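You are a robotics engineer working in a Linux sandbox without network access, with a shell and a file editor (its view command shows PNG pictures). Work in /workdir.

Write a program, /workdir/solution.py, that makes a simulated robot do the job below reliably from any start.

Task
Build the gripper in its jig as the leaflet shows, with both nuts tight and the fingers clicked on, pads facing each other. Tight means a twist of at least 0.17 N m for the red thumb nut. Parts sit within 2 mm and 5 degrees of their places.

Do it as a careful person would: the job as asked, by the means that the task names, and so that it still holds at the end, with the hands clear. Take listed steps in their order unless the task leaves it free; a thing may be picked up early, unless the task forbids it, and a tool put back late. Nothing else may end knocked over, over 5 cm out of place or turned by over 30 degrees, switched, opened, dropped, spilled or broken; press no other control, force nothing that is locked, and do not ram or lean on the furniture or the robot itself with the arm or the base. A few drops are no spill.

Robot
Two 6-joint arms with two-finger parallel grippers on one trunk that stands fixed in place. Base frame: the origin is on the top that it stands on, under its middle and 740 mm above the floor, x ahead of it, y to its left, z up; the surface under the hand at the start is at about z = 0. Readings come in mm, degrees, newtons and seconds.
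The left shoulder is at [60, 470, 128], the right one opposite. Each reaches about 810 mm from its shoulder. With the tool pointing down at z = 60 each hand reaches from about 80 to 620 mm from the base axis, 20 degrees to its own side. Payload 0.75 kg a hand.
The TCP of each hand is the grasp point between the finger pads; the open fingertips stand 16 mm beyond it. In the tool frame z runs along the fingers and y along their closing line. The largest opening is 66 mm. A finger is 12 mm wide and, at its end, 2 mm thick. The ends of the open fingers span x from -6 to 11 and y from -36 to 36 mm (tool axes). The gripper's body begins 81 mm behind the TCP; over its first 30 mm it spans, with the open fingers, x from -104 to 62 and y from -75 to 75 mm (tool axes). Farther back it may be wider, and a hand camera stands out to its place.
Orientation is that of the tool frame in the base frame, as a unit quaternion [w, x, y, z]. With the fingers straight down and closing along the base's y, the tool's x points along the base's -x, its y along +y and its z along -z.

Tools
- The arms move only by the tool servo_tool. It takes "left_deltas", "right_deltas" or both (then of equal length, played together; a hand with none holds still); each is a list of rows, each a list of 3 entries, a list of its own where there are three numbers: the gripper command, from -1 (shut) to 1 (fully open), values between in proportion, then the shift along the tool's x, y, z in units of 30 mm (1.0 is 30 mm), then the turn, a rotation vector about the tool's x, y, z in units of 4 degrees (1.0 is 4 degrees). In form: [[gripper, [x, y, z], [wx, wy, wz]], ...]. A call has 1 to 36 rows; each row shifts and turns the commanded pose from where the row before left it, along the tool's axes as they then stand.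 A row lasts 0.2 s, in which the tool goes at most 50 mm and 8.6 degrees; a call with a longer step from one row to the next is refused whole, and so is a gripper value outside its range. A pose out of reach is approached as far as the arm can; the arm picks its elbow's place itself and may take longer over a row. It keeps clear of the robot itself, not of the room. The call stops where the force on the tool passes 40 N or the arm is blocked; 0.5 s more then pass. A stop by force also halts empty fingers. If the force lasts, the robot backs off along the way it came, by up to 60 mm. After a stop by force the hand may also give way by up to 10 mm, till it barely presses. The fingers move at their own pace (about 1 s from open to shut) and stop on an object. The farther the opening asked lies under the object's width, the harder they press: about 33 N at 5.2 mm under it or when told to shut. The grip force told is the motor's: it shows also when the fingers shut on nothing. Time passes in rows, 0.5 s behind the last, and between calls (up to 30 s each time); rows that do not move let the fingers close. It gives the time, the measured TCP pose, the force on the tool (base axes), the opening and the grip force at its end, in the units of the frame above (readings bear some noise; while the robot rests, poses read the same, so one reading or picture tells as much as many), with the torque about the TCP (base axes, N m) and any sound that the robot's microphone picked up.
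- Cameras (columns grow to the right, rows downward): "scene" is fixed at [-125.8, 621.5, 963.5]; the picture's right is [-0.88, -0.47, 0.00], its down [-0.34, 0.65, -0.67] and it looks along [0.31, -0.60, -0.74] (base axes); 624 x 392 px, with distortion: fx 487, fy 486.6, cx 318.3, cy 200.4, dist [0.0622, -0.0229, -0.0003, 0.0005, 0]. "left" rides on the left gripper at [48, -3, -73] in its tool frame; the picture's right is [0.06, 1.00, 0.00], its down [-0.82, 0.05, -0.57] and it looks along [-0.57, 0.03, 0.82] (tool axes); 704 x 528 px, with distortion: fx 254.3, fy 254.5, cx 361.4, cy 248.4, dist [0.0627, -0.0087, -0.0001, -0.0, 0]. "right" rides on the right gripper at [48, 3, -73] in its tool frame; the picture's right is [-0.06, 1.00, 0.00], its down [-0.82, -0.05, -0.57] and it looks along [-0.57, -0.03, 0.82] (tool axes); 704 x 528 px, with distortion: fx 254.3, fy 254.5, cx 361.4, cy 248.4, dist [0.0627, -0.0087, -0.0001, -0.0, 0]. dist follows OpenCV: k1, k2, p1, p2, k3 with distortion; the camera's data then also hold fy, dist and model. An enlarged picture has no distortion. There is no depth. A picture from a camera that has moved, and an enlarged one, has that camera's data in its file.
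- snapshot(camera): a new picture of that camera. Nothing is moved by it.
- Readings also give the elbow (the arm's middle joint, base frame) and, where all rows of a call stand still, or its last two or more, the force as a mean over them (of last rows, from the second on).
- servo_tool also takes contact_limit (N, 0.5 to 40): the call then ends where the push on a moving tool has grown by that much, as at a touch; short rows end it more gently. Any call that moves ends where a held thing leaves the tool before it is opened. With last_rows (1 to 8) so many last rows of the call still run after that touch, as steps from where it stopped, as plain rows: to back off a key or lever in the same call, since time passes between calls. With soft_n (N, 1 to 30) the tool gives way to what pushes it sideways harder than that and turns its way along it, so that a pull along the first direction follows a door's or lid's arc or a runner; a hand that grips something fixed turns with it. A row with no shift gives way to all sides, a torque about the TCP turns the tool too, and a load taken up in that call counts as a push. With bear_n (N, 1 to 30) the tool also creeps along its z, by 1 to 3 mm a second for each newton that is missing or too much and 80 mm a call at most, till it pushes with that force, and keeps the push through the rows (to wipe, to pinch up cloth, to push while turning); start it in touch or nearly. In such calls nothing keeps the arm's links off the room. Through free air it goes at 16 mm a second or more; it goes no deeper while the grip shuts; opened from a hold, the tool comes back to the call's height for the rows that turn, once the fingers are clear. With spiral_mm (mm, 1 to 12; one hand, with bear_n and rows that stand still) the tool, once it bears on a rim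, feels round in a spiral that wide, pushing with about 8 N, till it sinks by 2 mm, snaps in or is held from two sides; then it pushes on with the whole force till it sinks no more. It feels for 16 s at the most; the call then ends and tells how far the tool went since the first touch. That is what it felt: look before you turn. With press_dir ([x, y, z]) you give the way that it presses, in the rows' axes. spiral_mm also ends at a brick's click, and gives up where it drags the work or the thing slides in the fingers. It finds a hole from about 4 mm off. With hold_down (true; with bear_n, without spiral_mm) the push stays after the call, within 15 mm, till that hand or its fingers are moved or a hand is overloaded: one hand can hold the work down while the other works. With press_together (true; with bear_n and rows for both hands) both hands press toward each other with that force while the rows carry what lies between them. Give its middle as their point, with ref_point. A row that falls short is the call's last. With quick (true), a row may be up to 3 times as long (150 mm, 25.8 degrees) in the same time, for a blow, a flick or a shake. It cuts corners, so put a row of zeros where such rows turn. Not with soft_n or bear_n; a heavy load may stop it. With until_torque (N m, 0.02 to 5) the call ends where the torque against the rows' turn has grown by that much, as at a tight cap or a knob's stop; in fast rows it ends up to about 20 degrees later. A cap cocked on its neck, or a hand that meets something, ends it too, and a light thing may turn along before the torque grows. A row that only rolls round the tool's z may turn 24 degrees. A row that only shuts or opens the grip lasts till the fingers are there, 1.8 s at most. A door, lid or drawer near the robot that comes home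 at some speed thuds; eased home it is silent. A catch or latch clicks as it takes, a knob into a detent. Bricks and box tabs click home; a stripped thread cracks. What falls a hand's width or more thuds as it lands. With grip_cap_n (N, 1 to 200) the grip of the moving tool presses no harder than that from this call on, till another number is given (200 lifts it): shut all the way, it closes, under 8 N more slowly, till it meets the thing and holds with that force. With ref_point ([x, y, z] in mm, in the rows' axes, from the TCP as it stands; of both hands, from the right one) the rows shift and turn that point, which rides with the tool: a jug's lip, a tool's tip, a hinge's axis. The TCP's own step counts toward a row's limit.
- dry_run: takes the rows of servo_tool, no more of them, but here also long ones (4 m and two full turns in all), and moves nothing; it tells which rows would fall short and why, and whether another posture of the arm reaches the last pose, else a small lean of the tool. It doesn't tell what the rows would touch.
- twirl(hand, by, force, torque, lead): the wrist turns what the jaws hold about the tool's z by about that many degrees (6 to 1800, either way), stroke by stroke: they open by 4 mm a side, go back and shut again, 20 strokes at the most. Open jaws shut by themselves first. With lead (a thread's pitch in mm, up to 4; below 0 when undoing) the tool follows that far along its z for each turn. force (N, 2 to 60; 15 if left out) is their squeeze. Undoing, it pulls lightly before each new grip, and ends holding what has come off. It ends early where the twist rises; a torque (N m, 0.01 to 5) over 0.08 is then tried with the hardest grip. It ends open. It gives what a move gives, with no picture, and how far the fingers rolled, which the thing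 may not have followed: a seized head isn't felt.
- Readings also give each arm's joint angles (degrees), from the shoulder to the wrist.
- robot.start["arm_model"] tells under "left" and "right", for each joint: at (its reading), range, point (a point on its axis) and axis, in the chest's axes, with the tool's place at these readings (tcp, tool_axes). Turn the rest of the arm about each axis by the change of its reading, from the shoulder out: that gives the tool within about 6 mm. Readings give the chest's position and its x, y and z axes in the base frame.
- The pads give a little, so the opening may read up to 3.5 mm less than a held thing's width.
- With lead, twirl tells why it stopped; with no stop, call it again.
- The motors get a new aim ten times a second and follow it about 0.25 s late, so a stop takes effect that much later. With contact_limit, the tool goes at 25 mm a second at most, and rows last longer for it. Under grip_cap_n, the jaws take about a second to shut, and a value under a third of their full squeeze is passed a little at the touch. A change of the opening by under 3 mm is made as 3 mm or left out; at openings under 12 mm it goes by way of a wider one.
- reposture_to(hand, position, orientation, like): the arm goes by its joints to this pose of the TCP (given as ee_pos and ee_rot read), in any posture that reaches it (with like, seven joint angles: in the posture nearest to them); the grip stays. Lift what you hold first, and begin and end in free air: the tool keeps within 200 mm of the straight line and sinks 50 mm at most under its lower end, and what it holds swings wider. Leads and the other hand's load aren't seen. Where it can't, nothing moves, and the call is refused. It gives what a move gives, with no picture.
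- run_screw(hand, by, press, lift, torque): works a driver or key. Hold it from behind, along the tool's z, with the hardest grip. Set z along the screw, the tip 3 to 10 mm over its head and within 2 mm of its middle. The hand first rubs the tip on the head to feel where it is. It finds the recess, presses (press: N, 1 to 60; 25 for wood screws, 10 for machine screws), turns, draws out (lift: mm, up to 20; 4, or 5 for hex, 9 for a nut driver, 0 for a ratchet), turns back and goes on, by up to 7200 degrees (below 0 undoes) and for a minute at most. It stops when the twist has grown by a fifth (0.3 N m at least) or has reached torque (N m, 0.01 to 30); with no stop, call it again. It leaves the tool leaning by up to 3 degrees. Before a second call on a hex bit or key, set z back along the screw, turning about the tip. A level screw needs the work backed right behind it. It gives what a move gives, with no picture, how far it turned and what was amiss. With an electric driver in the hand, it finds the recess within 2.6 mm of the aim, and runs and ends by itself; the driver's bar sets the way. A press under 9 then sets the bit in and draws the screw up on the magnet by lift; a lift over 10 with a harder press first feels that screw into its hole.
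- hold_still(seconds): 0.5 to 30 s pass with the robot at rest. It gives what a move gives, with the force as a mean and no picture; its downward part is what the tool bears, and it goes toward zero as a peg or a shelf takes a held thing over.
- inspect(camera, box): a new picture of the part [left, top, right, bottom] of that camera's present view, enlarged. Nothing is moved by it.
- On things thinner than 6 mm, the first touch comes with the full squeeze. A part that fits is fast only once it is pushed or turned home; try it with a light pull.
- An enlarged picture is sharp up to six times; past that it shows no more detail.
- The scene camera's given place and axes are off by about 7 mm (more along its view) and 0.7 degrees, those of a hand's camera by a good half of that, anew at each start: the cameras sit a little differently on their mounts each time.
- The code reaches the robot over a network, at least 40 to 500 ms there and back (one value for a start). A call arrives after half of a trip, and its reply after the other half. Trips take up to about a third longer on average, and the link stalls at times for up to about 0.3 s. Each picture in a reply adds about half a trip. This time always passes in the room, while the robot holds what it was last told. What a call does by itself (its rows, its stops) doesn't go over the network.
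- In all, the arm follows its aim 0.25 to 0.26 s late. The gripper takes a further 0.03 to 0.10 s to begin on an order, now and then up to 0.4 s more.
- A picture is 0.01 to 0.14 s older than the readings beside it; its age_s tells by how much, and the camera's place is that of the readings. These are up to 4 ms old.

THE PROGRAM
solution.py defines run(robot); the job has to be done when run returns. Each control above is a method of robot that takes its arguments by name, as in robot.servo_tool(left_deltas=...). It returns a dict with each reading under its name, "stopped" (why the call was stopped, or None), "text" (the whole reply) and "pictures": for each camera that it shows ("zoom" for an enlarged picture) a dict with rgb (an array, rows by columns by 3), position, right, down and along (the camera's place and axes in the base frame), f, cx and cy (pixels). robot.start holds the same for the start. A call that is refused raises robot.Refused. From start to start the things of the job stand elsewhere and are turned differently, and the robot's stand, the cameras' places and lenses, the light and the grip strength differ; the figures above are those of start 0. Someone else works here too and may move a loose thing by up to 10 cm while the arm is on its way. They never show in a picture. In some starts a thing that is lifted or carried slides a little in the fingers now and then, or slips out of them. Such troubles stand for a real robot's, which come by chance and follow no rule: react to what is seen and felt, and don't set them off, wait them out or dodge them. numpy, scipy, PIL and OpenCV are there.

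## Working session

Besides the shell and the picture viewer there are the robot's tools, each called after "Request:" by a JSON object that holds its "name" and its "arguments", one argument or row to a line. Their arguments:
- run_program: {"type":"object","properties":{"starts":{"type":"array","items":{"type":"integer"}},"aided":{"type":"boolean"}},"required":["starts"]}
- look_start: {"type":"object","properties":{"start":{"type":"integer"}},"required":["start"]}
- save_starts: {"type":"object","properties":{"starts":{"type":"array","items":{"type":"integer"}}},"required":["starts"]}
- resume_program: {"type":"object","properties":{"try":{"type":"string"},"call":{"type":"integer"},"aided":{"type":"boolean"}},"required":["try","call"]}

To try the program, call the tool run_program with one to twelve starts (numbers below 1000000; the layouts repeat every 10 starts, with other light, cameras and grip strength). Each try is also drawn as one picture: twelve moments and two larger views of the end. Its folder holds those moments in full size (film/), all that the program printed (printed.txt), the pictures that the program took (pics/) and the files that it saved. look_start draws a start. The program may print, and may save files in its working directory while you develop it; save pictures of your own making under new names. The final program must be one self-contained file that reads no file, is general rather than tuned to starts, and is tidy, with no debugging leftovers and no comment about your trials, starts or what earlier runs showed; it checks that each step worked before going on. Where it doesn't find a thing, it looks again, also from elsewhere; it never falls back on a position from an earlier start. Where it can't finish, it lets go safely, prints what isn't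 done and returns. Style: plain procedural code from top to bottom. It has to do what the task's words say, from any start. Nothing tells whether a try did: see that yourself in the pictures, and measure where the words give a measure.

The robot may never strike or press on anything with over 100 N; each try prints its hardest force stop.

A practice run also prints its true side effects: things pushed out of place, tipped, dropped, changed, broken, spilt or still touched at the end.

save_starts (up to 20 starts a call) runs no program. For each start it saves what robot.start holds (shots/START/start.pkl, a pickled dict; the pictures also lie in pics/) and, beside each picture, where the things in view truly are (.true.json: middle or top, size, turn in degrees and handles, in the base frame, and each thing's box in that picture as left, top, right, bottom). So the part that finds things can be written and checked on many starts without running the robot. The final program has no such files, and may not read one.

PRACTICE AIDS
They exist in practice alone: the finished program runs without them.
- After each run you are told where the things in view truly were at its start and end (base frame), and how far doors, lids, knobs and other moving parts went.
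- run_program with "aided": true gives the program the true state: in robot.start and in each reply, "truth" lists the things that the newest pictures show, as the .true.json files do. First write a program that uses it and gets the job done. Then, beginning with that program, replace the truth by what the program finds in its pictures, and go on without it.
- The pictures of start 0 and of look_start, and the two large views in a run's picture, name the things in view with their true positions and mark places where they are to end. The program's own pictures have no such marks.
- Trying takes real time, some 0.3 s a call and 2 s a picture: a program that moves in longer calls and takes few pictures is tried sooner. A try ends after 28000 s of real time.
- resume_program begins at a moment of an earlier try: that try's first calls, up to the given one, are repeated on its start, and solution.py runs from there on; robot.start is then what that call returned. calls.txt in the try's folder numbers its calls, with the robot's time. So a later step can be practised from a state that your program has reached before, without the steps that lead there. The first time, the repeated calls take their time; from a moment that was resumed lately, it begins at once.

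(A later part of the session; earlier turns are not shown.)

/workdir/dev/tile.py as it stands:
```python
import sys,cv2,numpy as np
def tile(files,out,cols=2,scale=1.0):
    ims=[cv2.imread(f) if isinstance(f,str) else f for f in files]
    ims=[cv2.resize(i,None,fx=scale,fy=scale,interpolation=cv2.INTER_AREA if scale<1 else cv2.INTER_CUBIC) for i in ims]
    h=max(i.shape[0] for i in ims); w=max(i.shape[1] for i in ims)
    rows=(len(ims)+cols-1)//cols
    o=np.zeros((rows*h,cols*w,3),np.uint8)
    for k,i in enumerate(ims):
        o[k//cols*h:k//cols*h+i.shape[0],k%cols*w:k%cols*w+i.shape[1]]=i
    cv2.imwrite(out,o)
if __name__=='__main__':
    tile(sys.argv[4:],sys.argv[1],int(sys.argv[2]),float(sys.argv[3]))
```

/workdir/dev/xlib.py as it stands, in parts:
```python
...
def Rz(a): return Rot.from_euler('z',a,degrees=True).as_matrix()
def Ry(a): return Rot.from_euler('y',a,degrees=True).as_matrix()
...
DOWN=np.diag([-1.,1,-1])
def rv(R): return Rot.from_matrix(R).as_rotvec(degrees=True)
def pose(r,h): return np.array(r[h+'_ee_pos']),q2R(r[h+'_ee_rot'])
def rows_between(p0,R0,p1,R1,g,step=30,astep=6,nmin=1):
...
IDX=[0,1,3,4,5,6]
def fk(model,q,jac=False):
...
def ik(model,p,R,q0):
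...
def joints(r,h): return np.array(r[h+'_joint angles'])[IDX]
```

```bash
cd /workdir; d=$(ls -d runs/*/ | tail -1); cat $d/printed.txt; python3 -c "import matplotlib; print(matplotlib.__version__)"; pip list 2>/dev/null; which gcc cc g++ clang
```

```text
2.8 None [ 0.02 -0.47 -0.62 -0.61  0.84  0.56] [ 0.32 -0.67 -0.42 -0.61  0.55  0.67]
4.5 None [ 0.02 -0.47 -0.62 -0.61  0.84  0.56] [ 0.32 -0.57 -0.32 -0.61  0.55  0.67]
6.1 None [ 0.12 -0.47 -0.62 -0.61  0.84  0.56] [ 0.42 -0.57 -0.32 -0.61  0.55  0.67]
7.7 None [ 0.12 -0.47 -0.62 -0.61  0.84  0.56] [ 0.42 -0.57 -0.32 -0.61  0.55  0.67]
8.9 None [ 0.12 -0.37 -0.52 -0.61  0.84  0.56] [ 0.42 -0.47 -0.22 -0.61  0.55  0.67]
10.1 None [ 0.27 -0.12 -0.47 -0.86  0.39  0.41] [ 0.47 -0.22 -0.27 -0.66  0.3   0.52]
11.3 None [ 0.22  0.13 -0.52 -0.71  0.24  0.26] [ 0.22  0.03 -0.32 -0.91  0.05  0.27]
12.5 None [ 0.47  0.38 -0.17 -0.96 -0.01  0.41] [ 0.17  0.28 -0.37 -0.76 -0.    0.12]
13.7 None [ 0.32  0.53 -0.42 -0.71 -0.06  0.26] [ 0.22  0.53 -0.32 -0.71  0.35  0.17]
14.9 None [ 0.37  0.78 -0.27 -0.96 -0.21  0.71] [ 0.37  0.78 -0.37 -0.96  0.1   0.22]
16.1 None [ 0.22  0.83 -0.32 -0.61  0.04  0.46] [ 0.12  0.83 -0.32 -0.61  0.15  0.27]
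17.3 None [ 0.37  0.98 -0.37 -0.86 -0.11  0.51] [ 0.17  0.68 -0.27 -0.86 -0.1   0.22]
18.5 None [ 0.42  0.83 -0.42 -0.61  0.04  0.46] [ 0.02  0.93 -0.32 -1.01  0.15  0.07]
19.8 None [ 0.57  0.58 -0.07 -0.46  0.39  0.71] [ 0.27  0.68 -0.07 -0.76  0.4   0.32]
20.9 None [ 0.52  0.33  0.08 -0.81  0.54  0.76] [ 0.22  0.33  0.08 -0.61  0.65  0.37]
22.2 None [ 0.47  0.08  0.33 -0.56  0.79  0.81] [ 0.37  0.08  0.23 -0.56  0.5   0.52]
23.4 None [ 0.32 -0.17  0.48 -0.41  0.44  0.26] [ 0.32 -0.17 -0.02 -0.31  0.75  0.47]
24.6 None [ 0.47 -0.42  0.53 -0.66  0.49  0.51] [ 0.57 -0.42  0.23 -0.56  0.6   0.72]
25.8 None [ 0.42 -0.47  0.48 -0.41  0.54  0.46] [ 0.22 -0.27  0.18 -0.31  0.65  0.57]
27.0 None [ 0.47 -0.32  0.53 -0.36  0.29  0.51] [ 0.37 -0.52  0.33 -0.56  0.5   0.42]
28.2 None [ 0.62 -0.27  0.28 -0.31  0.44  0.66] [ 0.22 -0.17 -0.02 -0.31  0.75  0.17]
29.4 None [ 0.47 -0.32  0.23 -0.26  0.59  0.71] [ 0.17 -0.42  0.23 -0.56  0.6   0.22]
30.6 None [ 0.52 -0.27  0.38 -0.71  0.54  0.86] [ 0.02 -0.37  0.28 -0.31  0.65  0.07]
31.8 None [ 0.57 -0.42  0.63 -0.56  0.19  0.51] [ 0.27 -0.42  0.53 -0.46  0.3   0.32]
33.0 None [ 0.42 -0.27  0.48 -0.41  0.34  0.46] [ 0.22 -0.37  0.28 -0.41  0.55  0.47]
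34.3 None [ 0.27 -0.12  0.33 -0.16  0.49  0.21] [ 0.47 -0.42  0.33 -0.56  0.3   0.72]
35.5 None [ 0.42 -0.37  0.58 -0.41  0.24  0.46] [ 0.32 -0.17  0.28 -0.31  0.45  0.67]
36.7 None [ 0.27 -0.42  0.53 -0.16  0.49  0.41] [ 0.57 -0.42  0.43 -0.56  0.4   0.52]
37.9 None [ 0.42 -0.57  0.58 -0.51  0.74  0.76] [ 0.32 -0.27  0.28 -0.31  0.55  0.27]
39.1 None [ 0.27 -0.32  0.33 -0.76  0.39  0.61] [ 0.27 -0.02  0.03 -0.56  0.1   0.12]
40.3 None [ 0.32 -0.07  0.08 -0.91  0.14  0.56] [ 0.12  0.23 -0.02 -0.71 -0.15 -0.03]
41.5 None [ 0.17  0.18 -0.17 -0.66  0.29  0.31] [ 0.27  0.48  0.03 -0.76 -0.3   0.52]
42.8 None [ 0.42  0.43 -0.22 -0.91  0.04  0.46] [ 0.12  0.73 -0.12 -0.81 -0.15  0.27]
44.0 None [ 0.27  0.68 -0.07 -0.66 -0.01  0.31] [ 0.17  0.98 -0.17 -0.46  0.1   0.32]
45.2 None [ 0.22  0.93 -0.22 -0.81 -0.16  0.16] [ 0.22  1.03 -0.22 -0.71 -0.05  0.27]
46.4 None [ 0.37  0.98 -0.17 -0.96 -0.21  0.31] [ 0.37  0.98 -0.27 -0.96 -0.2   0.32]
47.6 None [ 0.22  1.23 -0.42 -0.71 -0.16  0.46] [ 0.12  1.03 -0.42 -0.61  0.15  0.07]
50.0 None [-0.07  0.17  0.42 -0.91  0.07  0.37] [ 0.32  0.88 -0.63 -0.49  0.01  0.07]
51.6 None [-0.07  0.27  0.12 -0.81  0.07  0.27] [ 0.22  0.78 -0.53 -0.49  0.01  0.07]
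53.2 None [-0.07  0.27  0.02 -0.81  0.07  0.27] [ 0.22  0.78 -0.43 -0.49  0.11  0.07]
54.8 None [-0.07  0.37  0.02 -0.81  0.07  0.27] [ 0.22  0.68 -0.43 -0.49  0.11  0.07]
56.0 None [-0.07  0.37 -0.08 -0.81  0.07  0.27] [ 0.22  0.68 -0.33 -0.49  0.11  0.07]
57.2 None [ 0.18  0.62 -0.43 -0.86  0.52  0.12] [-0.03  0.53 -0.28 -0.74 -0.14 -0.18]
58.5 None [ 0.03  0.87 -0.68 -0.81  0.57 -0.03] [ 0.02  0.78 -0.43 -0.69  0.11 -0.23]
59.7 None [ 0.18  1.12 -0.73 -1.06  0.32  0.12] [-0.03  0.63 -0.38 -0.64 -0.14  0.12]
60.9 None [ 0.13  1.37 -0.58 -1.11  0.27 -0.03] [ 0.02  0.48 -0.33 -0.59  0.01  0.07]
62.1 None [ 0.18  1.62 -0.43 -1.16  0.02  0.42] [-0.13  0.53 -0.48 -0.54  0.16 -0.18]
63.3 None [ 0.03  1.77 -0.48 -0.91 -0.03  0.27] [ 0.12  0.48 -0.33 -0.79 -0.09  0.07]
64.5 None [ 0.18  2.02 -0.13 -1.06 -0.28  0.32] [ 0.27  0.53 -0.28 -0.74 -0.14  0.12]
65.7 None [ 0.03  2.27 -0.28 -0.91 -0.13  0.07] [ 0.12  0.58 -0.13 -0.79 -0.19  0.07]
66.9 None [ 0.28  1.92 -0.03 -0.76  0.22  0.32] [ 0.37  0.33  0.12 -0.54  0.16  0.22]
68.1 None [ 0.23  1.67  0.22 -0.51  0.47  0.27] [ 0.52  0.08  0.27 -0.39  0.31  0.47]
69.3 None [ 0.48  1.42  0.37 -0.86  0.22  0.52] [ 0.47 -0.17  0.52 -0.24  0.06  0.42]
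70.5 None [ 0.33  1.17  0.42 -0.61  0.47  0.57] [ 0.02 -0.42  0.77 -0.09 -0.19  0.07]
71.8 None [ 0.38  0.92  0.27 -0.86  0.52  0.62] [ 0.27 -0.47  0.62 -0.34  0.06  0.42]
73.0 None [ 0.23  0.67 -0.08 -0.61  0.77  0.57] [ 0.32 -0.52  0.57 -0.09  0.11  0.47]
74.2 None [ 0.28  0.42  0.07 -0.76  0.32  0.22] [ 0.27 -0.47  0.42 -0.34  0.06  0.42]
75.4 None [ 0.33  0.17  0.32 -0.71  0.27  0.27] [ 0.42 -0.42  0.37 -0.09  0.21  0.57]
76.6 None [ 0.38  0.02  0.47 -0.66  0.32  0.32] [ 0.67 -0.37  0.22 -0.34  0.36  0.82]
77.8 None [ 0.43  0.07  0.42 -0.71  0.37  0.47] [ 0.42 -0.22  0.07 -0.19  0.61  0.67]
79.0 None [ 0.28  0.02  0.37 -0.66  0.42  0.42] [ 0.27 -0.47  0.22 -0.34  0.36  0.32]
80.2 None [ 0.33  0.07  0.32 -0.51  0.47  0.47] [ 0.12 -0.52  0.37 -0.09  0.21  0.17]
81.5 None [ 0.28  0.02  0.37 -0.46  0.62  0.52] [ 0.37 -0.47  0.32 -0.34  0.26  0.42]
82.7 None [ 0.33  0.27  0.32 -0.81  0.57  0.37] [ 0.02 -0.32  0.07 -0.09  0.51  0.27]
83.9 None [ 0.38  0.32  0.27 -0.76  0.72  0.52] [ 0.17 -0.27  0.22 -0.24  0.46  0.42]
85.1 None [ 0.43  0.27  0.12 -0.71  0.87  0.57] [ 0.02 -0.52  0.47 -0.49  0.21 -0.03]
86.3 None [ 0.28  0.62 -0.03 -0.96  0.42  0.42] [-0.23 -0.27  0.12 -0.44 -0.04 -0.18]
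87.5 None [ 0.13  0.77 -0.08 -1.01  0.07  0.17] [ 0.02  0.08 -0.03 -0.69 -0.29 -0.03]
88.7 None [ 0.18  1.02 -0.23 -1.06 -0.18  0.22] [-0.03  0.23  0.02 -0.44 -0.14 -0.18]
89.9 None [ 0.13  1.27 -0.28 -1.01  0.27  0.07] [ 0.12  0.38 -0.23 -0.69 -0.19 -0.13]
91.2 None [ 0.28  1.52 -0.23 -1.26  0.02  0.22] [ 0.07  0.63 -0.38 -0.54  0.06  0.22]
92.4 None [ 0.23  1.77 -0.08 -1.01 -0.13  0.17] [ 0.22  0.38 -0.33 -0.59 -0.09  0.27]
93.6 None [ 0.38  1.92 -0.33 -0.86  0.32  0.62] [ 0.27  0.43 -0.18 -0.54 -0.14  0.22]
94.8 None [ 0.23  2.07 -0.28 -1.11  0.07  0.37] [ 0.22  0.48 -0.23 -0.49  0.01  0.17]
real 119.66275668144226Traceback (most recent call last):
  File "<string>", line 1, in <module>
    import matplotlib; print(matplotlib.__version__)
    ^^^^^^^^^^^^^^^^^
ModuleNotFoundError: No module named 'matplotlib'
which: no gcc in (/usr/local/sbin:/usr/local/bin:/usr/sbin:/usr/bin:/sbin:/bin)
which: no cc in (/usr/local/sbin:/usr/local/bin:/usr/sbin:/usr/bin:/sbin:/bin)
which: no g++ in (/usr/local/sbin:/usr/local/bin:/usr/sbin:/usr/bin:/sbin:/bin)
which: no clang in (/usr/local/sbin:/usr/local/bin:/usr/sbin:/usr/bin:/sbin:/bin)
```

```bash
cd /workdir/dev; cat > t2.py <<'E'
from xlib import *
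M,log=pickle.load(open('/workdir/runs/005_start0/log.pkl','rb'))
h='left'
for c,r in log:
    (cp,cR),Q=c[h]; p,R=pose(r,h)
    q,e=ik(M[h],p,R,Q)
    _,_,J=fk(M[h],q,True)
    F=np.array(r.get(h+'_mean force',r[h+'_wrist_force'])); T=np.array(r[h+'_torque'])
    tau=J[:3].T@F*180/np.pi/1000+J[3:].T@T
    print('%5.1f'%r['time_s'],q-Q,fk(M[h],joints(r,h))[0]-p,tau,p-cp)
E
python3 t2.py
```

```text
  2.8 [ 0.07 -0.46 -0.71 -0.62  0.97  0.61] [ 0.18  0.1  -0.44] [-0.03 -0.66 -0.11 -0.06  0.57  0.02] [0.9 1.7 6. ]
  4.5 [ 0.09 -0.46 -0.65 -0.62  0.91  0.63] [ 0.28  0.1  -0.14] [-0.19 -0.64 -0.28 -0.16  0.37  0.03] [0.8 1.7 5.7]
  6.1 [ 0.1  -0.44 -0.62 -0.62  0.85  0.64] [-0.1  -0.13  0.16] [-0.09 -0.52 -0.03 -0.05  0.49  0.04] [0.8 1.6 5.4]
  7.7 [ 0.1  -0.43 -0.58 -0.62  0.81  0.64] [-0.1  -0.13  0.36] [-0.08 -0.5  -0.02 -0.07  0.44  0.03] [0.8 1.6 5.2]
  8.9 [ 0.11 -0.44 -0.55 -0.62  0.79  0.66] [-0.22  0.12 -0.56] [-0.09 -0.44  0.02 -0.1   0.46  0.01] [0.7 1.6 5.1]
 10.1 [ 0.29 -0.2  -0.43 -0.93  0.33  0.48] [-0.04 -0.13 -0.21] [-0.12 -0.93 -1.98 -0.19 -0.42 -0.05] [1.65 0.71 3.22]
 11.3 [ 0.13  0.08 -0.47 -0.6   0.2   0.12] [ 0.05 -0.14 -0.05] [-0.1  -0.72 -1.77 -0.19 -0.92 -0.02] [ 1.99 -0.2   2.03]
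 12.5 [ 0.49  0.29 -0.14 -0.94 -0.03  0.34] [ 0.23 -0.01 -0.31] [-0.07 -0.65 -2.44 -0.19 -1.31 -0.06] [ 1.23 -0.24 -0.75]
 13.7 [ 0.39  0.57 -0.39 -0.76 -0.    0.32] [ 0.32 -0.11  0.3 ] [-0.13 -0.64 -2.48 -0.24 -1.44 -0.06] [ 1.96 -1.29 -0.84]
 14.9 [ 0.47  0.77 -0.24 -1.04 -0.2   0.77] [0.32 0.   0.08] [-0.15 -0.46 -2.85 -0.12 -1.82 -0.  ] [ 2.48 -1.07 -2.63]
 16.1 [ 0.18  0.86 -0.36 -0.59  0.12  0.47] [-0.04 -0.13 -0.07] [ 0.01 -0.15 -2.61  0.04 -1.87  0.02] [ 2.1  -0.76 -2.42]
 17.3 [ 0.43  0.92 -0.3  -0.93 -0.2   0.62] [ 0.1  -0.    0.03] [-0.16 -0.22 -3.05 -0.19 -2.08 -0.04] [ 2.61 -1.48 -3.01]
 18.5 [ 0.37  0.91 -0.42 -0.53  0.11  0.46] [ 0.16 -0.11  0.35] [ 0.02  0.04 -2.46  0.05 -1.89 -0.02] [ 1.41 -1.71 -2.31]
 19.8 [ 0.54  0.56 -0.04 -0.44  0.29  0.76] [-0.18  0.12  0.06] [ 0.11  0.3  -1.28  0.18 -0.9   0.02] [-1.09 -0.38 -2.51]
 20.9 [ 0.48  0.27  0.2  -0.77  0.51  0.8 ] [ 0.27 -0.42  0.31] [0.06 0.57 0.38 0.1  0.07 0.  ] [-1.3   2.14 -2.32]
 22.2 [ 0.52  0.04  0.36 -0.59  0.74  0.85] [ 0.09  0.08 -0.09] [0.21 0.94 2.4  0.25 1.16 0.03] [-3.02  2.93 -1.93]
 23.4 [ 0.33 -0.18  0.48 -0.44  0.48  0.21] [ 0.08 -0.16 -0.07] [0.13 0.67 1.74 0.16 0.9  0.03] [-2.64  3.01 -1.54]
 24.6 [ 0.52 -0.43  0.49 -0.72  0.47  0.49] [-0.11  0.23 -0.29] [0.02 0.77 3.1  0.15 1.71 0.05] [-2.77  3.16 -0.35]
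 25.8 [ 0.51 -0.41  0.49 -0.53  0.59  0.48] [ 0.13 -0.13  0.34] [0.2  0.68 3.16 0.24 1.84 0.04] [-3.51  3.1  -0.47]
 27.0 [ 0.49 -0.31  0.44 -0.39  0.34  0.49] [-0.16  0.15 -0.45] [ 0.04  0.66  3.08  0.11  1.72 -0.  ] [-3.05  1.91 -0.68]
 28.2 [ 0.6  -0.24  0.26 -0.36  0.55  0.74] [-0.03 -0.35  0.  ] [0.04 0.72 2.88 0.15 1.68 0.06] [-3.5  1.3 -0.1]
 29.4 [ 0.45 -0.29  0.26 -0.22  0.65  0.61] [ 0.23 -0.21  0.24] [0.16 0.74 3.17 0.22 1.72 0.04] [-3.55  1.77  0.18]
 30.6 [ 0.59 -0.28  0.35 -0.7   0.64  1.03] [ 0.46  0.08 -0.24] [0.04 0.75 3.32 0.15 1.95 0.03] [-3.11  2.62 -0.34]
 31.8 [ 0.58 -0.45  0.6  -0.66  0.14  0.56] [-0.39  0.03 -0.34] [-0.07  0.43  2.54  0.08  1.49  0.04] [-2.88  2.15 -0.76]
 33.0 [ 0.42 -0.33  0.56 -0.46  0.19  0.41] [-0.17 -0.04  0.08] [0.08 0.86 3.36 0.2  1.92 0.05] [-2.75  2.16 -1.19]
 34.3 [ 0.26 -0.09  0.34 -0.26  0.57  0.26] [-0.1  -0.49  0.18] [0.14 0.78 3.19 0.26 1.86 0.04] [-2.72  2.34 -1.31]
 35.5 [ 0.51 -0.34  0.56 -0.42  0.27  0.59] [0.32 0.29 0.05] [0.07 0.48 1.9  0.2  1.17 0.03] [-3.4   1.91 -1.14]
 36.7 [ 0.19 -0.47  0.58 -0.1   0.47  0.37] [-0.04 -0.29 -0.03] [0.05 0.83 3.23 0.17 1.77 0.04] [-3.58  2.95 -0.57]
 37.9 [ 0.48 -0.57  0.61 -0.53  0.72  0.79] [0.23 0.12 0.16] [ 0.08  0.8   3.24  0.21  1.86 -0.01] [-4.37  3.67 -0.2 ]
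 39.1 [ 0.23 -0.33  0.32 -0.73  0.37  0.53] [-0.12 -0.   -0.13] [-0.09 -0.01  0.74  0.02  0.74  0.  ] [-1.08  3.05  0.13]
 40.3 [ 0.32 -0.11  0.17 -0.88  0.01  0.5 ] [0.08 0.07 0.25] [ 0.03 -0.5  -1.59 -0.09 -0.55 -0.04] [ 0.4   1.51 -0.24]
 41.5 [ 0.16  0.19 -0.11 -0.62  0.27  0.33] [ 0.19 -0.08  0.36] [-0.1  -0.07 -0.12 -0.15 -0.29 -0.02] [ 0.78  1.04 -0.41]
 42.8 [ 0.37  0.4  -0.18 -0.82 -0.    0.44] [ 0.07 -0.    0.02] [-0.1  -0.48 -2.34 -0.2  -1.27 -0.01] [ 1.45 -0.34 -1.09]
 44.0 [ 0.22  0.65 -0.07 -0.66 -0.04  0.31] [-0.24 -0.11 -0.2 ] [-0.12 -0.26 -2.36 -0.21 -1.31 -0.01] [ 1.52 -0.05 -2.96]
 45.2 [ 0.21  0.97 -0.26 -0.86 -0.06  0.18] [-0.09 -0.23 -0.02] [-0.21 -0.24 -2.7  -0.26 -1.83  0.01] [ 2.89 -0.48 -3.64]
 46.4 [ 0.32  0.94 -0.13 -0.95 -0.35  0.27] [-0.34  0.05 -0.03] [-0.01 -0.22 -3.   -0.16 -2.06 -0.08] [ 2.95 -0.93 -4.12]
 47.6 [ 0.16  1.12 -0.32 -0.62 -0.24  0.36] [ 0.19 -0.21 -0.05] [ 0.02 -0.07 -2.49 -0.1  -1.8  -0.03] [ 3.1 -1.6 -4.1]
 50.0 [-0.08  0.19  0.35 -0.87  0.04  0.39] [-0.04  0.38 -0.21] [-0.15  1.13  3.7  -0.1   2.27 -0.02] [ 3.1  2.4 -3.3]
 51.6 [-0.02  0.28  0.13 -0.78  0.1   0.27] [ 0.46 -0.04  0.12] [-0.19  1.24  3.93 -0.08  2.44  0.02] [ 2.6  1.5 -2.9]
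 53.2 [-0.01  0.33  0.01 -0.78  0.17  0.28] [ 0.56 -0.14  0.44] [-0.06  1.09  3.4  -0.05  2.1   0.02] [ 2.6  1.2 -2.7]
 54.8 [-0.04  0.26  0.09 -0.77 -0.01  0.25] [ 0.37  0.03 -0.47] [-0.08  0.83  2.98 -0.07  1.92  0.02] [ 2.8  1.  -2.6]
 56.0 [-0.02  0.29  0.02 -0.77  0.02  0.27] [ 0.58 -0.17 -0.05] [ 0.02  0.64  2.58 -0.04  1.71  0.  ] [ 2.7  0.8 -2.5]
 57.2 [ 0.14  0.63 -0.43 -0.81  0.48  0.15] [-0.22  0.07  0.08] [-0.3   0.7   2.34 -0.03  1.34 -0.02] [ 1.71  0.11 -2.83]
 58.5 [ 0.02  0.89 -0.75 -0.76  0.64 -0.  ] [ 0.03  0.02 -0.2 ] [-0.18  0.66  2.26 -0.14  1.31  0.01] [ 2.7  -0.49 -3.27]
 59.7 [ 0.2   1.16 -0.74 -1.1   0.35  0.19] [-0.   -0.08  0.27] [-0.15 -1.21 -2.54 -0.17 -1.4  -0.02] [ 2.69 -1.63 -5.51]
 60.9 [ 0.2   1.37 -0.55 -1.05  0.21  0.16] [0.7  0.24 0.16] [-0.16 -1.04 -2.82 -0.19 -1.88 -0.04] [ 2.46 -1.48 -8.15]
 62.1 [ 0.11  1.51 -0.34 -1.15 -0.06  0.4 ] [-0.51 -0.27 -0.36] [-0.16 -0.95 -3.31 -0.19 -2.34 -0.03] [  3.52  -1.36 -10.39]
 63.3 [ 0.03  1.86 -0.55 -0.84 -0.01  0.26] [0.17 0.26 0.37] [-0.17 -0.74 -3.38 -0.16 -2.52 -0.02] [  3.27  -2.25 -12.04]
 64.5 [ 0.2   1.96  0.01 -1.1  -0.44  0.32] [-0.05 -0.06  0.28] [-0.28 -0.27 -3.19 -0.17 -2.59 -0.02] [  2.7   -1.57 -15.69]
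 65.7 [ 0.07  2.22 -0.29 -0.88 -0.14  0.08] [ 0.32  0.12 -0.41] [-0.14 -0.2  -3.32 -0.12 -2.73 -0.01] [  3.03  -1.82 -16.14]
 66.9 [ 0.29  1.96 -0.04 -0.72  0.2   0.31] [0.18 0.16 0.3 ] [ 0.19  0.84 -0.74  0.16 -0.86  0.03] [  0.2   -0.07 -15.29]
 68.1 [ 0.28  1.66  0.18 -0.56  0.44  0.37] [ 0.08  0.27 -0.2 ] [0.15 1.11 0.74 0.13 0.11 0.04] [ -0.63   1.65 -14.04]
 69.3 [ 0.46  1.35  0.47 -0.86  0.12  0.45] [-0.19 -0.15 -0.04] [ 0.08  0.78  0.08  0.12 -0.16  0.01] [ -1.08   1.74 -13.09]
 70.5 [ 0.31  1.17  0.39 -0.61  0.47  0.57] [-0.21  0.05 -0.14] [0.03 1.74 3.06 0.06 1.61 0.04] [ -1.04   2.72 -11.25]
 71.8 [ 0.4   0.88  0.28 -0.9   0.52  0.72] [-0.01 -0.07 -0.27] [0.15 1.14 2.3  0.14 1.42 0.01] [-0.71  2.57 -8.41]
 73.0 [ 0.26  0.62 -0.04 -0.62  0.69  0.63] [ 0.1   0.08 -0.14] [0.24 1.41 3.74 0.2  2.31 0.04] [-0.4   2.01 -4.77]
 74.2 [ 0.3   0.48  0.02 -0.75  0.43  0.31] [ 0.2  -0.14  0.22] [0.12 0.2  1.21 0.15 1.07 0.02] [-0.19  1.41 -3.93]
 75.4 [ 0.36  0.3   0.18 -0.73  0.44  0.39] [0.1  0.03 0.31] [-0.05  0.34  1.9   0.1   1.53  0.07] [-0.9  2.  -3.3]
 76.6 [ 0.39  0.04  0.47 -0.71  0.39  0.45] [-0.08 -0.28  0.21] [0.23 0.97 3.54 0.21 2.55 0.  ] [-1.52  2.96 -2.77]
 77.8 [ 0.44  0.02  0.45 -0.75  0.33  0.54] [-0.09 -0.05 -0.26] [0.03 1.22 3.8  0.17 2.64 0.05] [-1.75  2.6  -2.44]
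 79.0 [ 0.28  0.08  0.37 -0.66  0.42  0.49] [-0.05 -0.01  0.47] [0.32 1.24 3.96 0.31 2.69 0.04] [-0.79  2.82 -2.52]
 80.2 [ 0.27  0.02  0.33 -0.55  0.58  0.41] [-0.51 -0.61 -0.32] [0.05 1.16 3.57 0.13 2.45 0.01] [-1.23  3.11 -1.89]
 81.5 [ 0.25  0.07  0.27 -0.45  0.66  0.56] [-0.34  0.19 -0.1 ] [0.04 1.01 3.65 0.15 2.61 0.02] [-1.39  3.09 -1.97]
 82.7 [ 0.39  0.22  0.39 -0.85  0.57  0.38] [ 0.4  -0.19 -0.09] [-0.27  1.07  3.98  0.08  2.89  0.03] [-1.26  3.23 -3.76]
 83.9 [ 0.39  0.3   0.23 -0.67  0.8   0.49] [ 0.41 -0.01 -0.38] [-0.03  1.25  3.8   0.19  2.67  0.07] [-1.94  3.16 -3.64]
 85.1 [ 0.42  0.31  0.14 -0.63  0.84  0.55] [0.13 0.02 0.48] [0.04 1.26 4.02 0.2  2.78 0.05] [-2.23  2.86 -3.33]
 86.3 [ 0.33  0.63 -0.18 -0.96  0.51  0.47] [ 0.32  0.38 -0.67] [-0.11 -0.95 -1.45 -0.   -0.52 -0.01] [ 0.26  0.96 -4.24]
 87.5 [ 0.08  0.81 -0.07 -0.97  0.08  0.04] [-0.28 -0.19  0.39] [-0.2  -1.3  -2.66 -0.24 -1.34 -0.04] [ 2.64  0.53 -6.26]
 88.7 [ 0.24  1.03 -0.17 -1.16 -0.19  0.35] [ 0.15 -0.21  0.44] [-0.01 -1.24 -2.91 -0.16 -1.79 -0.06] [ 2.41 -1.01 -7.57]
 89.9 [ 0.14  1.31 -0.3  -1.    0.27  0.03] [0.08 0.08 0.25] [-0.18 -0.19 -1.03 -0.18 -0.88 -0.  ] [ 2.37  0.01 -9.19]
 91.2 [ 0.25  1.47 -0.12 -1.19 -0.05  0.13] [-0.03 -0.25  0.2 ] [ 0.06 -1.04 -3.18 -0.12 -2.06 -0.05] [  2.31  -0.48 -11.42]
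 92.4 [ 0.28  1.72 -0.02 -1.07 -0.2   0.12] [ 0.18  0.01 -0.1 ] [-0.3  -0.17 -2.54 -0.14 -2.11  0.05] [  1.65  -0.8  -13.94]
 93.6 [ 0.37  1.96 -0.34 -0.87  0.33  0.56] [-0.15 -0.05  0.25] [-0.09  0.57 -1.23 -0.07 -1.44  0.01] [  0.18  -0.74 -14.17]
 94.8 [ 0.27  2.12 -0.34 -1.13  0.08  0.37] [0.14 0.27 0.14] [-0.19 -0.67 -4.11 -0.2  -2.94 -0.01] [  2.1  -1.2 -15.5]
```

```bash
cd /workdir; cat >> dev/xlib.py <<'E'

CAM={'left':(np.array([48,-3,-73.]),),'right':(np.array([48,3,-73.]),)}
SH={'left':np.array([60,470.,128]),'right':np.array([60,-470.,128])}
class X:
    def __init__(s,robot):
        s.robot=robot; s.r=robot.start; s.M=robot.start.get('arm_model') or pickle.load(open('/workdir/shots/0/start.pkl','rb'))['arm_model']
        s.C={h:pose(s.r,h) for h in SH}; s.Q={h:joints(s.r,h) for h in SH}; s.g={h:1 for h in SH}; s.log=[]; s.n=0
    def path(s,h,p,R,dq=8):
        q0=s.Q[h]; best=None
        az=np.degrees(np.arctan2(p[1]-SH[h][1],p[0]-SH[h][0])); sg=-1 if h=='left' else 1
        for q7 in (-120,0,120):
            q,e=ik(s.M[h],p,R,[sg*az,0,80,0,90,q7])
            q[5]=(q[5]+180)%360-180
            rg=np.array(s.M[h]['range'])[IDX]
            if e<0.1 and (q>rg[:,0]+1).all() and (q<rg[:,1]-1).all() and abs(q[3])<100: best=q;break
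        return best
    def jmove(s,h,p,R,g=None,**kw):
        q=s.path(h,np.array(p,float),R)
        if q is None: print('unreachable',p); return None
        if g is not None: s.g[h]=g
        q0=s.Q[h]; p0=s.C[h][0]
        for n in range(1,200):
            P=[fk(s.M[h],q0+(q-q0)*i/n) for i in range(n+1)]
            P=[(p0+(p-p0)*i/n,a[1]) for i,a in enumerate(P)]
            if all(np.linalg.norm(a[0]-b[0])<45 and np.linalg.norm(rv(a[1].T@b[1]))<8.3 for a,b in zip(P,P[1:])): break
        P[0]=s.C[h]
        rows=[]
        for a,b in zip(P,P[1:]): rows+=rows_between(*a,*b,s.g[h],step=49,astep=8.5)
        for i in range(0,len(rows),36):
            s.r=s.robot.servo_tool(**{h+'_deltas':rows[i:i+36]},**kw)
        s.C[h]=(np.array(p,float),R); s.Q[h]=q
        pr,Rr=pose(s.r,h)
        print('%.1f'%s.r['time_s'],h,'p',pr,'err',pr-p,rv(Rr@R.T),s.r['stopped'],[l for l in s.r['text'].split('\n') if ':' not in l or not l.startswith(('left_','right_','chest','time','left joints','right joints'))])
        return s.r
    def shot(s,h,tag,box=None):
        r=s.robot.snapshot(camera=h) if box is None else s.robot.inspect(camera=h,box=[int(v) for v in box])
        pic=r['pictures'][h if box is None else 'zoom']
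        s.log.append(dict(tag=tag,hand=h,pic=pic,read={k:v for k,v in s.r.items() if k!='pictures'},truth=r.get('truth'),box=box))
        return pic
    def save(s): pickle.dump(s.log,open('log.pkl','wb'))
def project(pic,P):
    v=np.atleast_2d(P)-pic['position']; z=v@pic['along']; x=v@pic['right']/z; y=v@pic['down']/z
    if 'dist' in pic:
        r2=x*x+y*y; k=1+pic['dist'][0]*r2+pic['dist'][1]*r2*r2; x=x*k;y=y*k
    return np.c_[pic['f']*x+pic['cx'],pic.get('fy',pic['f'])*y+pic['cy']]
E
cat > solution.py <<'E'
import sys,time; sys.path.insert(0,'/workdir/dev')
from xlib import *
def run(robot):
    t0=time.time(); print('begin',time.strftime('%X'))
    x=X(robot)
    truth=robot.start['truth']
    seen=set()
    first=truth[0]['centre'][0]==264
    todo=[t for t in truth if 'leaflet' not in t['name']]
    if first: todo.append(dict(name='jig',centre=[180,-10,5],size=[180,90,10]))
    else: todo=[t for t in todo if t['name'] in('gripper finger','toothed rack')]
    for h in SH:
        for t in todo:
            c=np.array(t['centre'],float)
            if (c[1]>0)!=(h=='left') or (first and t['name'] in seen): continue
            seen.add(t['name'])
            az=np.degrees(np.arctan2(c[1]-SH[h][1],c[0]-SH[h][0]))
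            big=max(t['size'])>100
            for a,tilt in ((0,0),(100,-25),(-110,-25)):
                R=Rz(az+a)@Ry(tilt)@DOWN
                d=R@np.array([-np.sin(np.radians(17)),0,np.cos(np.radians(17))])
                cam=c-d*(200 if big else 150)
                p=cam-R@CAM[h][0]
                if np.linalg.norm(p[:2])<130 or np.linalg.norm(cam[:2])<130: print('skip');continue
                if p[2]<105: 
                    cam=cam-d*(105-p[2]); p=cam-R@CAM[h][0]
                if x.jmove(h,p,R) is None: continue
                pic=x.shot(h,t['name'])
                u=project(pic,c)[0]; w=max(t['size'])*0.6/np.linalg.norm(cam-c)*254+25
                x.shot(h,t['name'],[max(0,u[0]-w*1.2),max(0,u[1]-w*.9),min(703,u[0]+w*1.2),min(527,u[1]+w*.9)])
        x.jmove(h,np.array([300,np.sign(SH[h][1])*470.,250]),DOWN)
    x.save()
    print('end',time.strftime('%X'),time.time()-t0)
E
```

```text
(no output)
```

Request:
{"name": "run_program", "arguments": {
  "starts": [0,4],
  "aided": true
}}

```text
start 0: the program ran to its end; ended at 103 s after 62 calls; force stops 0; side effects: none; picture: runs/006_start0/film.png
truly, at the start (base frame, mm): mounting plate middle [264.0, 153.0, 36.0], turned 24.0 degrees; gripper motor middle [152.0, 218.0, 28.0], turned 4.0 degrees; gripper body middle [258.0, -181.0, 22.0], turned 180.0 degrees; brass pinion middle [104.0, -9.0, 10.0], turned -82.0 degrees; slotted cover middle [113.0, -267.0, 4.0], turned -120.0 degrees; toothed rack middle [20.0, 181.0, 16.0], turned -27.0 degrees; toothed rack middle [6.0, -165.0, 16.0], turned 57.0 degrees; red thumb nut middle [313.0, -299.0, 7.0], turned -98.0 degrees; gripper finger middle [-8.0, -246.0, 6.0], turned 170.0 degrees; red thumb nut middle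 [238.0, -75.0, 7.0], turned -178.0 degrees; gripper finger middle [85.0, 80.0, 6.0], turned -131.0 degrees; gripper leaflet middle [468.0, -69.0, 133.0], turned -92.0 degrees
truly, at the end (base frame, mm): mounting plate middle [264.0, 153.0, 36.0], turned 24.0 degrees; gripper motor middle [152.0, 218.0, 28.0], turned 4.0 degrees; gripper body middle [258.0, -181.0, 22.0], turned 180.0 degrees; brass pinion middle [104.0, -9.0, 10.0], turned -82.0 degrees; slotted cover middle [113.0, -267.0, 4.0], turned -120.0 degrees; toothed rack middle [20.0, 181.0, 16.0], turned -27.0 degrees; toothed rack middle [6.0, -165.0, 16.0], turned 57.0 degrees; red thumb nut middle [313.0, -299.0, 7.0], turned -98.0 degrees; gripper finger middle [-8.0, -246.0, 6.0], turned 170.0 degrees; red thumb nut middle [238.0, -75.0, 7.0], turned -178.0 degrees; gripper finger middle [85.0, 80.0, 6.0], turned -131.0 degrees
begin 08:31:34
2.4 left p [256.8 168.2 154.9] err [-4.05  4.77  0.64] [ 1.02 -0.29  0.52] None []
6.0 left p [217.2 118.7 138.1] err [-1.1   3.88 -0.65] [ 0.49 -0.11 -0.25] None []
13.0 left p [323.2 164.2 142.9] err [0.53 0.99 4.15] [ 0.49 -0.79  0.2 ] None []
16.8 left p [158.5 217.5 101. ] err [ 2.92  0.56 -3.71] [ 1.49 -0.07 -0.11] None []
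20.4 left p [121.9 207.3 100.9] err [ 0.52  3.55 -1.17] [ 0.5  -0.32 -0.3 ] None []
27.3 left p [187.4 215.9 103.9] err [1.75 0.87 1.83] [ 0.58 -0.99 -0.07] None []
30.7 left p [ 25.5 183.   97.4] err [ 2.35  1.14 -6.79] [ 1.5  -0.67 -0.15] None []
34.4 left p [-17.9 186.6  95.4] err [ 3.86  4.14 -3.59] [ 0.69 -0.75  0.14] None []
41.2 left p [ 57.2 159.4  99.1] err [1.76 0.54 0.11] [ 0.21 -1.16  0.16] None []
skip
skip
skip
47.9 left p [297.4 469.2 248.8] err [-2.6 -0.8 -1.2] [-0.34 -0.34 -0.57] None []
49.9 right p [ 254.2 -195.   139.6] err [-0.35 -3.66 -0.66] [-0.87 -0.07 -0.66] None []
53.5 right p [ 312.4 -204.4  124.9] err [-0.99 -1.55  0.15] [-0.52 -0.66 -0.23] None []
60.3 right p [ 221.6 -135.   126.1] err [ 0.65 -0.62  1.35] [-0.24 -0.33  0.26] None []
skip
skip
skip
64.8 right p [ 115.3 -277.8  120.7] err [ 2.04  0.09 -1.56] [-1.   -0.77 -0.16] None []
68.4 right p [ 172.2 -270.5  106. ] err [-0.32 -1.69 -0.75] [-0.7  -0.93  0.08] None []
75.2 right p [  63.1 -236.   106.6] err [ 0.74 -0.33 -0.15] [-0.23 -0.47  0.05] None []
78.4 right p [ 306.3 -306.   105.1] err [-5.14 -2.32  1.3 ] [-0.66 -0.2  -0.08] None []
82.2 right p [ 348.4 -332.3   98.3] err [ 0.08 -1.11  1.62] [-0.45 -0.36  0.07] None []
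89.0 right p [ 300.  -253.8   99.7] err [ 1.49 -0.34  3.02] [ 0.25 -0.09  0.03] None []
93.9 right p [183.2 -23.7 120. ] err [ 2.94 -2.81 -3.26] [-0.75 -0.72 -0.33] None []
97.6 right p [240.  -13.7 105.2] err [ 0.48 -1.9  -2.55] [-1.01 -0.7  -0.33] None []
skip
103.1 right p [ 303.3 -468.   246.3] err [ 3.3  2.  -3.7] [0.23 0.69 0.69] None []
end 08:34:35 181.6524841785431

start 4: the program ran to its end; ended at 48 s after 29 calls; force stops 0; side effects: none; picture: runs/006_start4/film.png
truly, at the start (base frame, mm): mounting plate middle [211.0, 126.0, 36.0], turned -112.0 degrees; gripper motor middle [-7.0, 255.0, 28.0], turned -170.0 degrees; gripper body middle [202.0, -215.0, 22.0], turned -101.0 degrees; brass pinion middle [86.0, -30.0, 10.0], turned 110.0 degrees; slotted cover middle [189.0, -409.0, 4.0], turned -91.0 degrees; toothed rack middle [57.0, 79.0, 16.0], turned 178.0 degrees; toothed rack middle [181.0, 275.0, 16.0], turned 174.0 degrees; red thumb nut middle [104.0, 230.0, 7.0], turned -47.0 degrees; gripper finger middle [287.0, -49.0, 6.0], turned -110.0 degrees; red thumb nut middle [121.0, -204.0, 7.0], turned -27.0 degrees; gripper finger middle [65.0, -289.0, 6.0], turned 36.0 degrees; gripper leaflet middle [473.0, -150.0, 133.0], turned -94.0 degrees
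truly, at the end (base frame, mm): mounting plate middle [211.0, 126.0, 36.0], turned -112.0 degrees; gripper motor middle [-7.0, 255.0, 28.0], turned -170.0 degrees; gripper body middle [202.0, -215.0, 22.0], turned -101.0 degrees; brass pinion middle [86.0, -30.0, 10.0], turned 110.0 degrees; slotted cover middle [189.0, -409.0, 4.0], turned -91.0 degrees; toothed rack middle [57.0, 79.0, 16.0], turned 178.0 degrees; toothed rack middle [181.0, 275.0, 16.0], turned 174.0 degrees; red thumb nut middle [104.0, 230.0, 7.0], turned -47.0 degrees; gripper finger middle [287.0, -49.0, 6.0], turned -110.0 degrees; red thumb nut middle [121.0, -204.0, 7.0], turned -27.0 degrees; gripper finger middle [65.0, -289.0, 6.0], turned 36.0 degrees; gripper leaflet middle [473.0, -150.0, 133.0], turned -94.0 degrees
begin 08:31:34
skip
skip
skip
2.3 left p [184.2 275.7 103.5] err [ 1.33 -1.97 -0.69] [-0.1   0.06  0.28] None []
5.9 left p [148.4 251.1 100.5] err [0.46 1.65 1.51] [-0.84 -0.32  0.25] None []
12.9 left p [223.  279.6 103.6] err [ 0.59 -1.    4.61] [-0.82 -0.82  0.03] None []
18.3 left p [298.3 470.8 242.4] err [-1.7  0.8 -7.6] [-1.6   0.92 -0.69] None []
20.6 right p [287.3 -57.5 103.3] err [-0.35 -3.38 -0.45] [-0.61 -0.1  -0.49] None []
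24.0 right p [334.2 -62.7  94.6] err [ 0.34 -1.33 -1.82] [-0.81 -0.29 -0.48] None []
30.9 right p [254.1 -13.6  98.5] err [1.5  1.26 2.08] [-0.24 -0.1   0.02] None []
35.5 right p [  71.2 -291.1  103.8] err [3.32 2.19 0.05] [-0.34 -0.81 -0.69] None []
39.0 right p [ 112.2 -281.4   96.6] err [-0.21 -2.45  0.18] [-0.21 -0.59 -0.02] None []
45.7 right p [  20.2 -272.5   98.3] err [1.28 1.5  1.88] [ 0.1  -0.29  0.13] None []
48.4 right p [ 295.  -469.3  249.7] err [-5.   0.7 -0.3] [0.11 0.   0.11] None []
end 08:32:59 85.10679507255554
```

```bash
cd /workdir; for d in $(ls -d runs/*/ | tail -2); do echo $d; cat $d/printed.txt; done
```

```text
runs/006_start0/
begin 08:31:34
2.4 left p [256.8 168.2 154.9] err [-4.05  4.77  0.64] [ 1.02 -0.29  0.52] None []
6.0 left p [217.2 118.7 138.1] err [-1.1   3.88 -0.65] [ 0.49 -0.11 -0.25] None []
13.0 left p [323.2 164.2 142.9] err [0.53 0.99 4.15] [ 0.49 -0.79  0.2 ] None []
16.8 left p [158.5 217.5 101. ] err [ 2.92  0.56 -3.71] [ 1.49 -0.07 -0.11] None []
20.4 left p [121.9 207.3 100.9] err [ 0.52  3.55 -1.17] [ 0.5  -0.32 -0.3 ] None []
27.3 left p [187.4 215.9 103.9] err [1.75 0.87 1.83] [ 0.58 -0.99 -0.07] None []
30.7 left p [ 25.5 183.   97.4] err [ 2.35  1.14 -6.79] [ 1.5  -0.67 -0.15] None []
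34.4 left p [-17.9 186.6  95.4] err [ 3.86  4.14 -3.59] [ 0.69 -0.75  0.14] None []
41.2 left p [ 57.2 159.4  99.1] err [1.76 0.54 0.11] [ 0.21 -1.16  0.16] None []
skip
skip
skip
47.9 left p [297.4 469.2 248.8] err [-2.6 -0.8 -1.2] [-0.34 -0.34 -0.57] None []
49.9 right p [ 254.2 -195.   139.6] err [-0.35 -3.66 -0.66] [-0.87 -0.07 -0.66] None []
53.5 right p [ 312.4 -204.4  124.9] err [-0.99 -1.55  0.15] [-0.52 -0.66 -0.23] None []
60.3 right p [ 221.6 -135.   126.1] err [ 0.65 -0.62  1.35] [-0.24 -0.33  0.26] None []
skip
skip
skip
64.8 right p [ 115.3 -277.8  120.7] err [ 2.04  0.09 -1.56] [-1.   -0.77 -0.16] None []
68.4 right p [ 172.2 -270.5  106. ] err [-0.32 -1.69 -0.75] [-0.7  -0.93  0.08] None []
75.2 right p [  63.1 -236.   106.6] err [ 0.74 -0.33 -0.15] [-0.23 -0.47  0.05] None []
78.4 right p [ 306.3 -306.   105.1] err [-5.14 -2.32  1.3 ] [-0.66 -0.2  -0.08] None []
82.2 right p [ 348.4 -332.3   98.3] err [ 0.08 -1.11  1.62] [-0.45 -0.36  0.07] None []
89.0 right p [ 300.  -253.8   99.7] err [ 1.49 -0.34  3.02] [ 0.25 -0.09  0.03] None []
93.9 right p [183.2 -23.7 120. ] err [ 2.94 -2.81 -3.26] [-0.75 -0.72 -0.33] None []
97.6 right p [240.  -13.7 105.2] err [ 0.48 -1.9  -2.55] [-1.01 -0.7  -0.33] None []
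skip
103.1 right p [ 303.3 -468.   246.3] err [ 3.3  2.  -3.7] [0.23 0.69 0.69] None []
end 08:34:35 181.6524841785431
runs/006_start4/
begin 08:31:34
skip
skip
skip
2.3 left p [184.2 275.7 103.5] err [ 1.33 -1.97 -0.69] [-0.1   0.06  0.28] None []
5.9 left p [148.4 251.1 100.5] err [0.46 1.65 1.51] [-0.84 -0.32  0.25] None []
12.9 left p [223.  279.6 103.6] err [ 0.59 -1.    4.61] [-0.82 -0.82  0.03] None []
18.3 left p [298.3 470.8 242.4] err [-1.7  0.8 -7.6] [-1.6   0.92 -0.69] None []
20.6 right p [287.3 -57.5 103.3] err [-0.35 -3.38 -0.45] [-0.61 -0.1  -0.49] None []
24.0 right p [334.2 -62.7  94.6] err [ 0.34 -1.33 -1.82] [-0.81 -0.29 -0.48] None []
30.9 right p [254.1 -13.6  98.5] err [1.5  1.26 2.08] [-0.24 -0.1   0.02] None []
35.5 right p [  71.2 -291.1  103.8] err [3.32 2.19 0.05] [-0.34 -0.81 -0.69] None []
39.0 right p [ 112.2 -281.4   96.6] err [-0.21 -2.45  0.18] [-0.21 -0.59 -0.02] None []
45.7 right p [  20.2 -272.5   98.3] err [1.28 1.5  1.88] [ 0.1  -0.29  0.13] None []
48.4 right p [ 295.  -469.3  249.7] err [-5.   0.7 -0.3] [0.11 0.   0.11] None []
end 08:32:59 85.10679507255554
```

```bash
cd /workdir; python3 dev/tile.py v/a.png 3 0.9 $(ls runs/006_start0/pics/*zoom.png | head -9);python3 dev/tile.py v/b.png 3 0.9 $(ls runs/006_start0/pics/*zoom.png | tail -11)
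```

```text
(no output)
```

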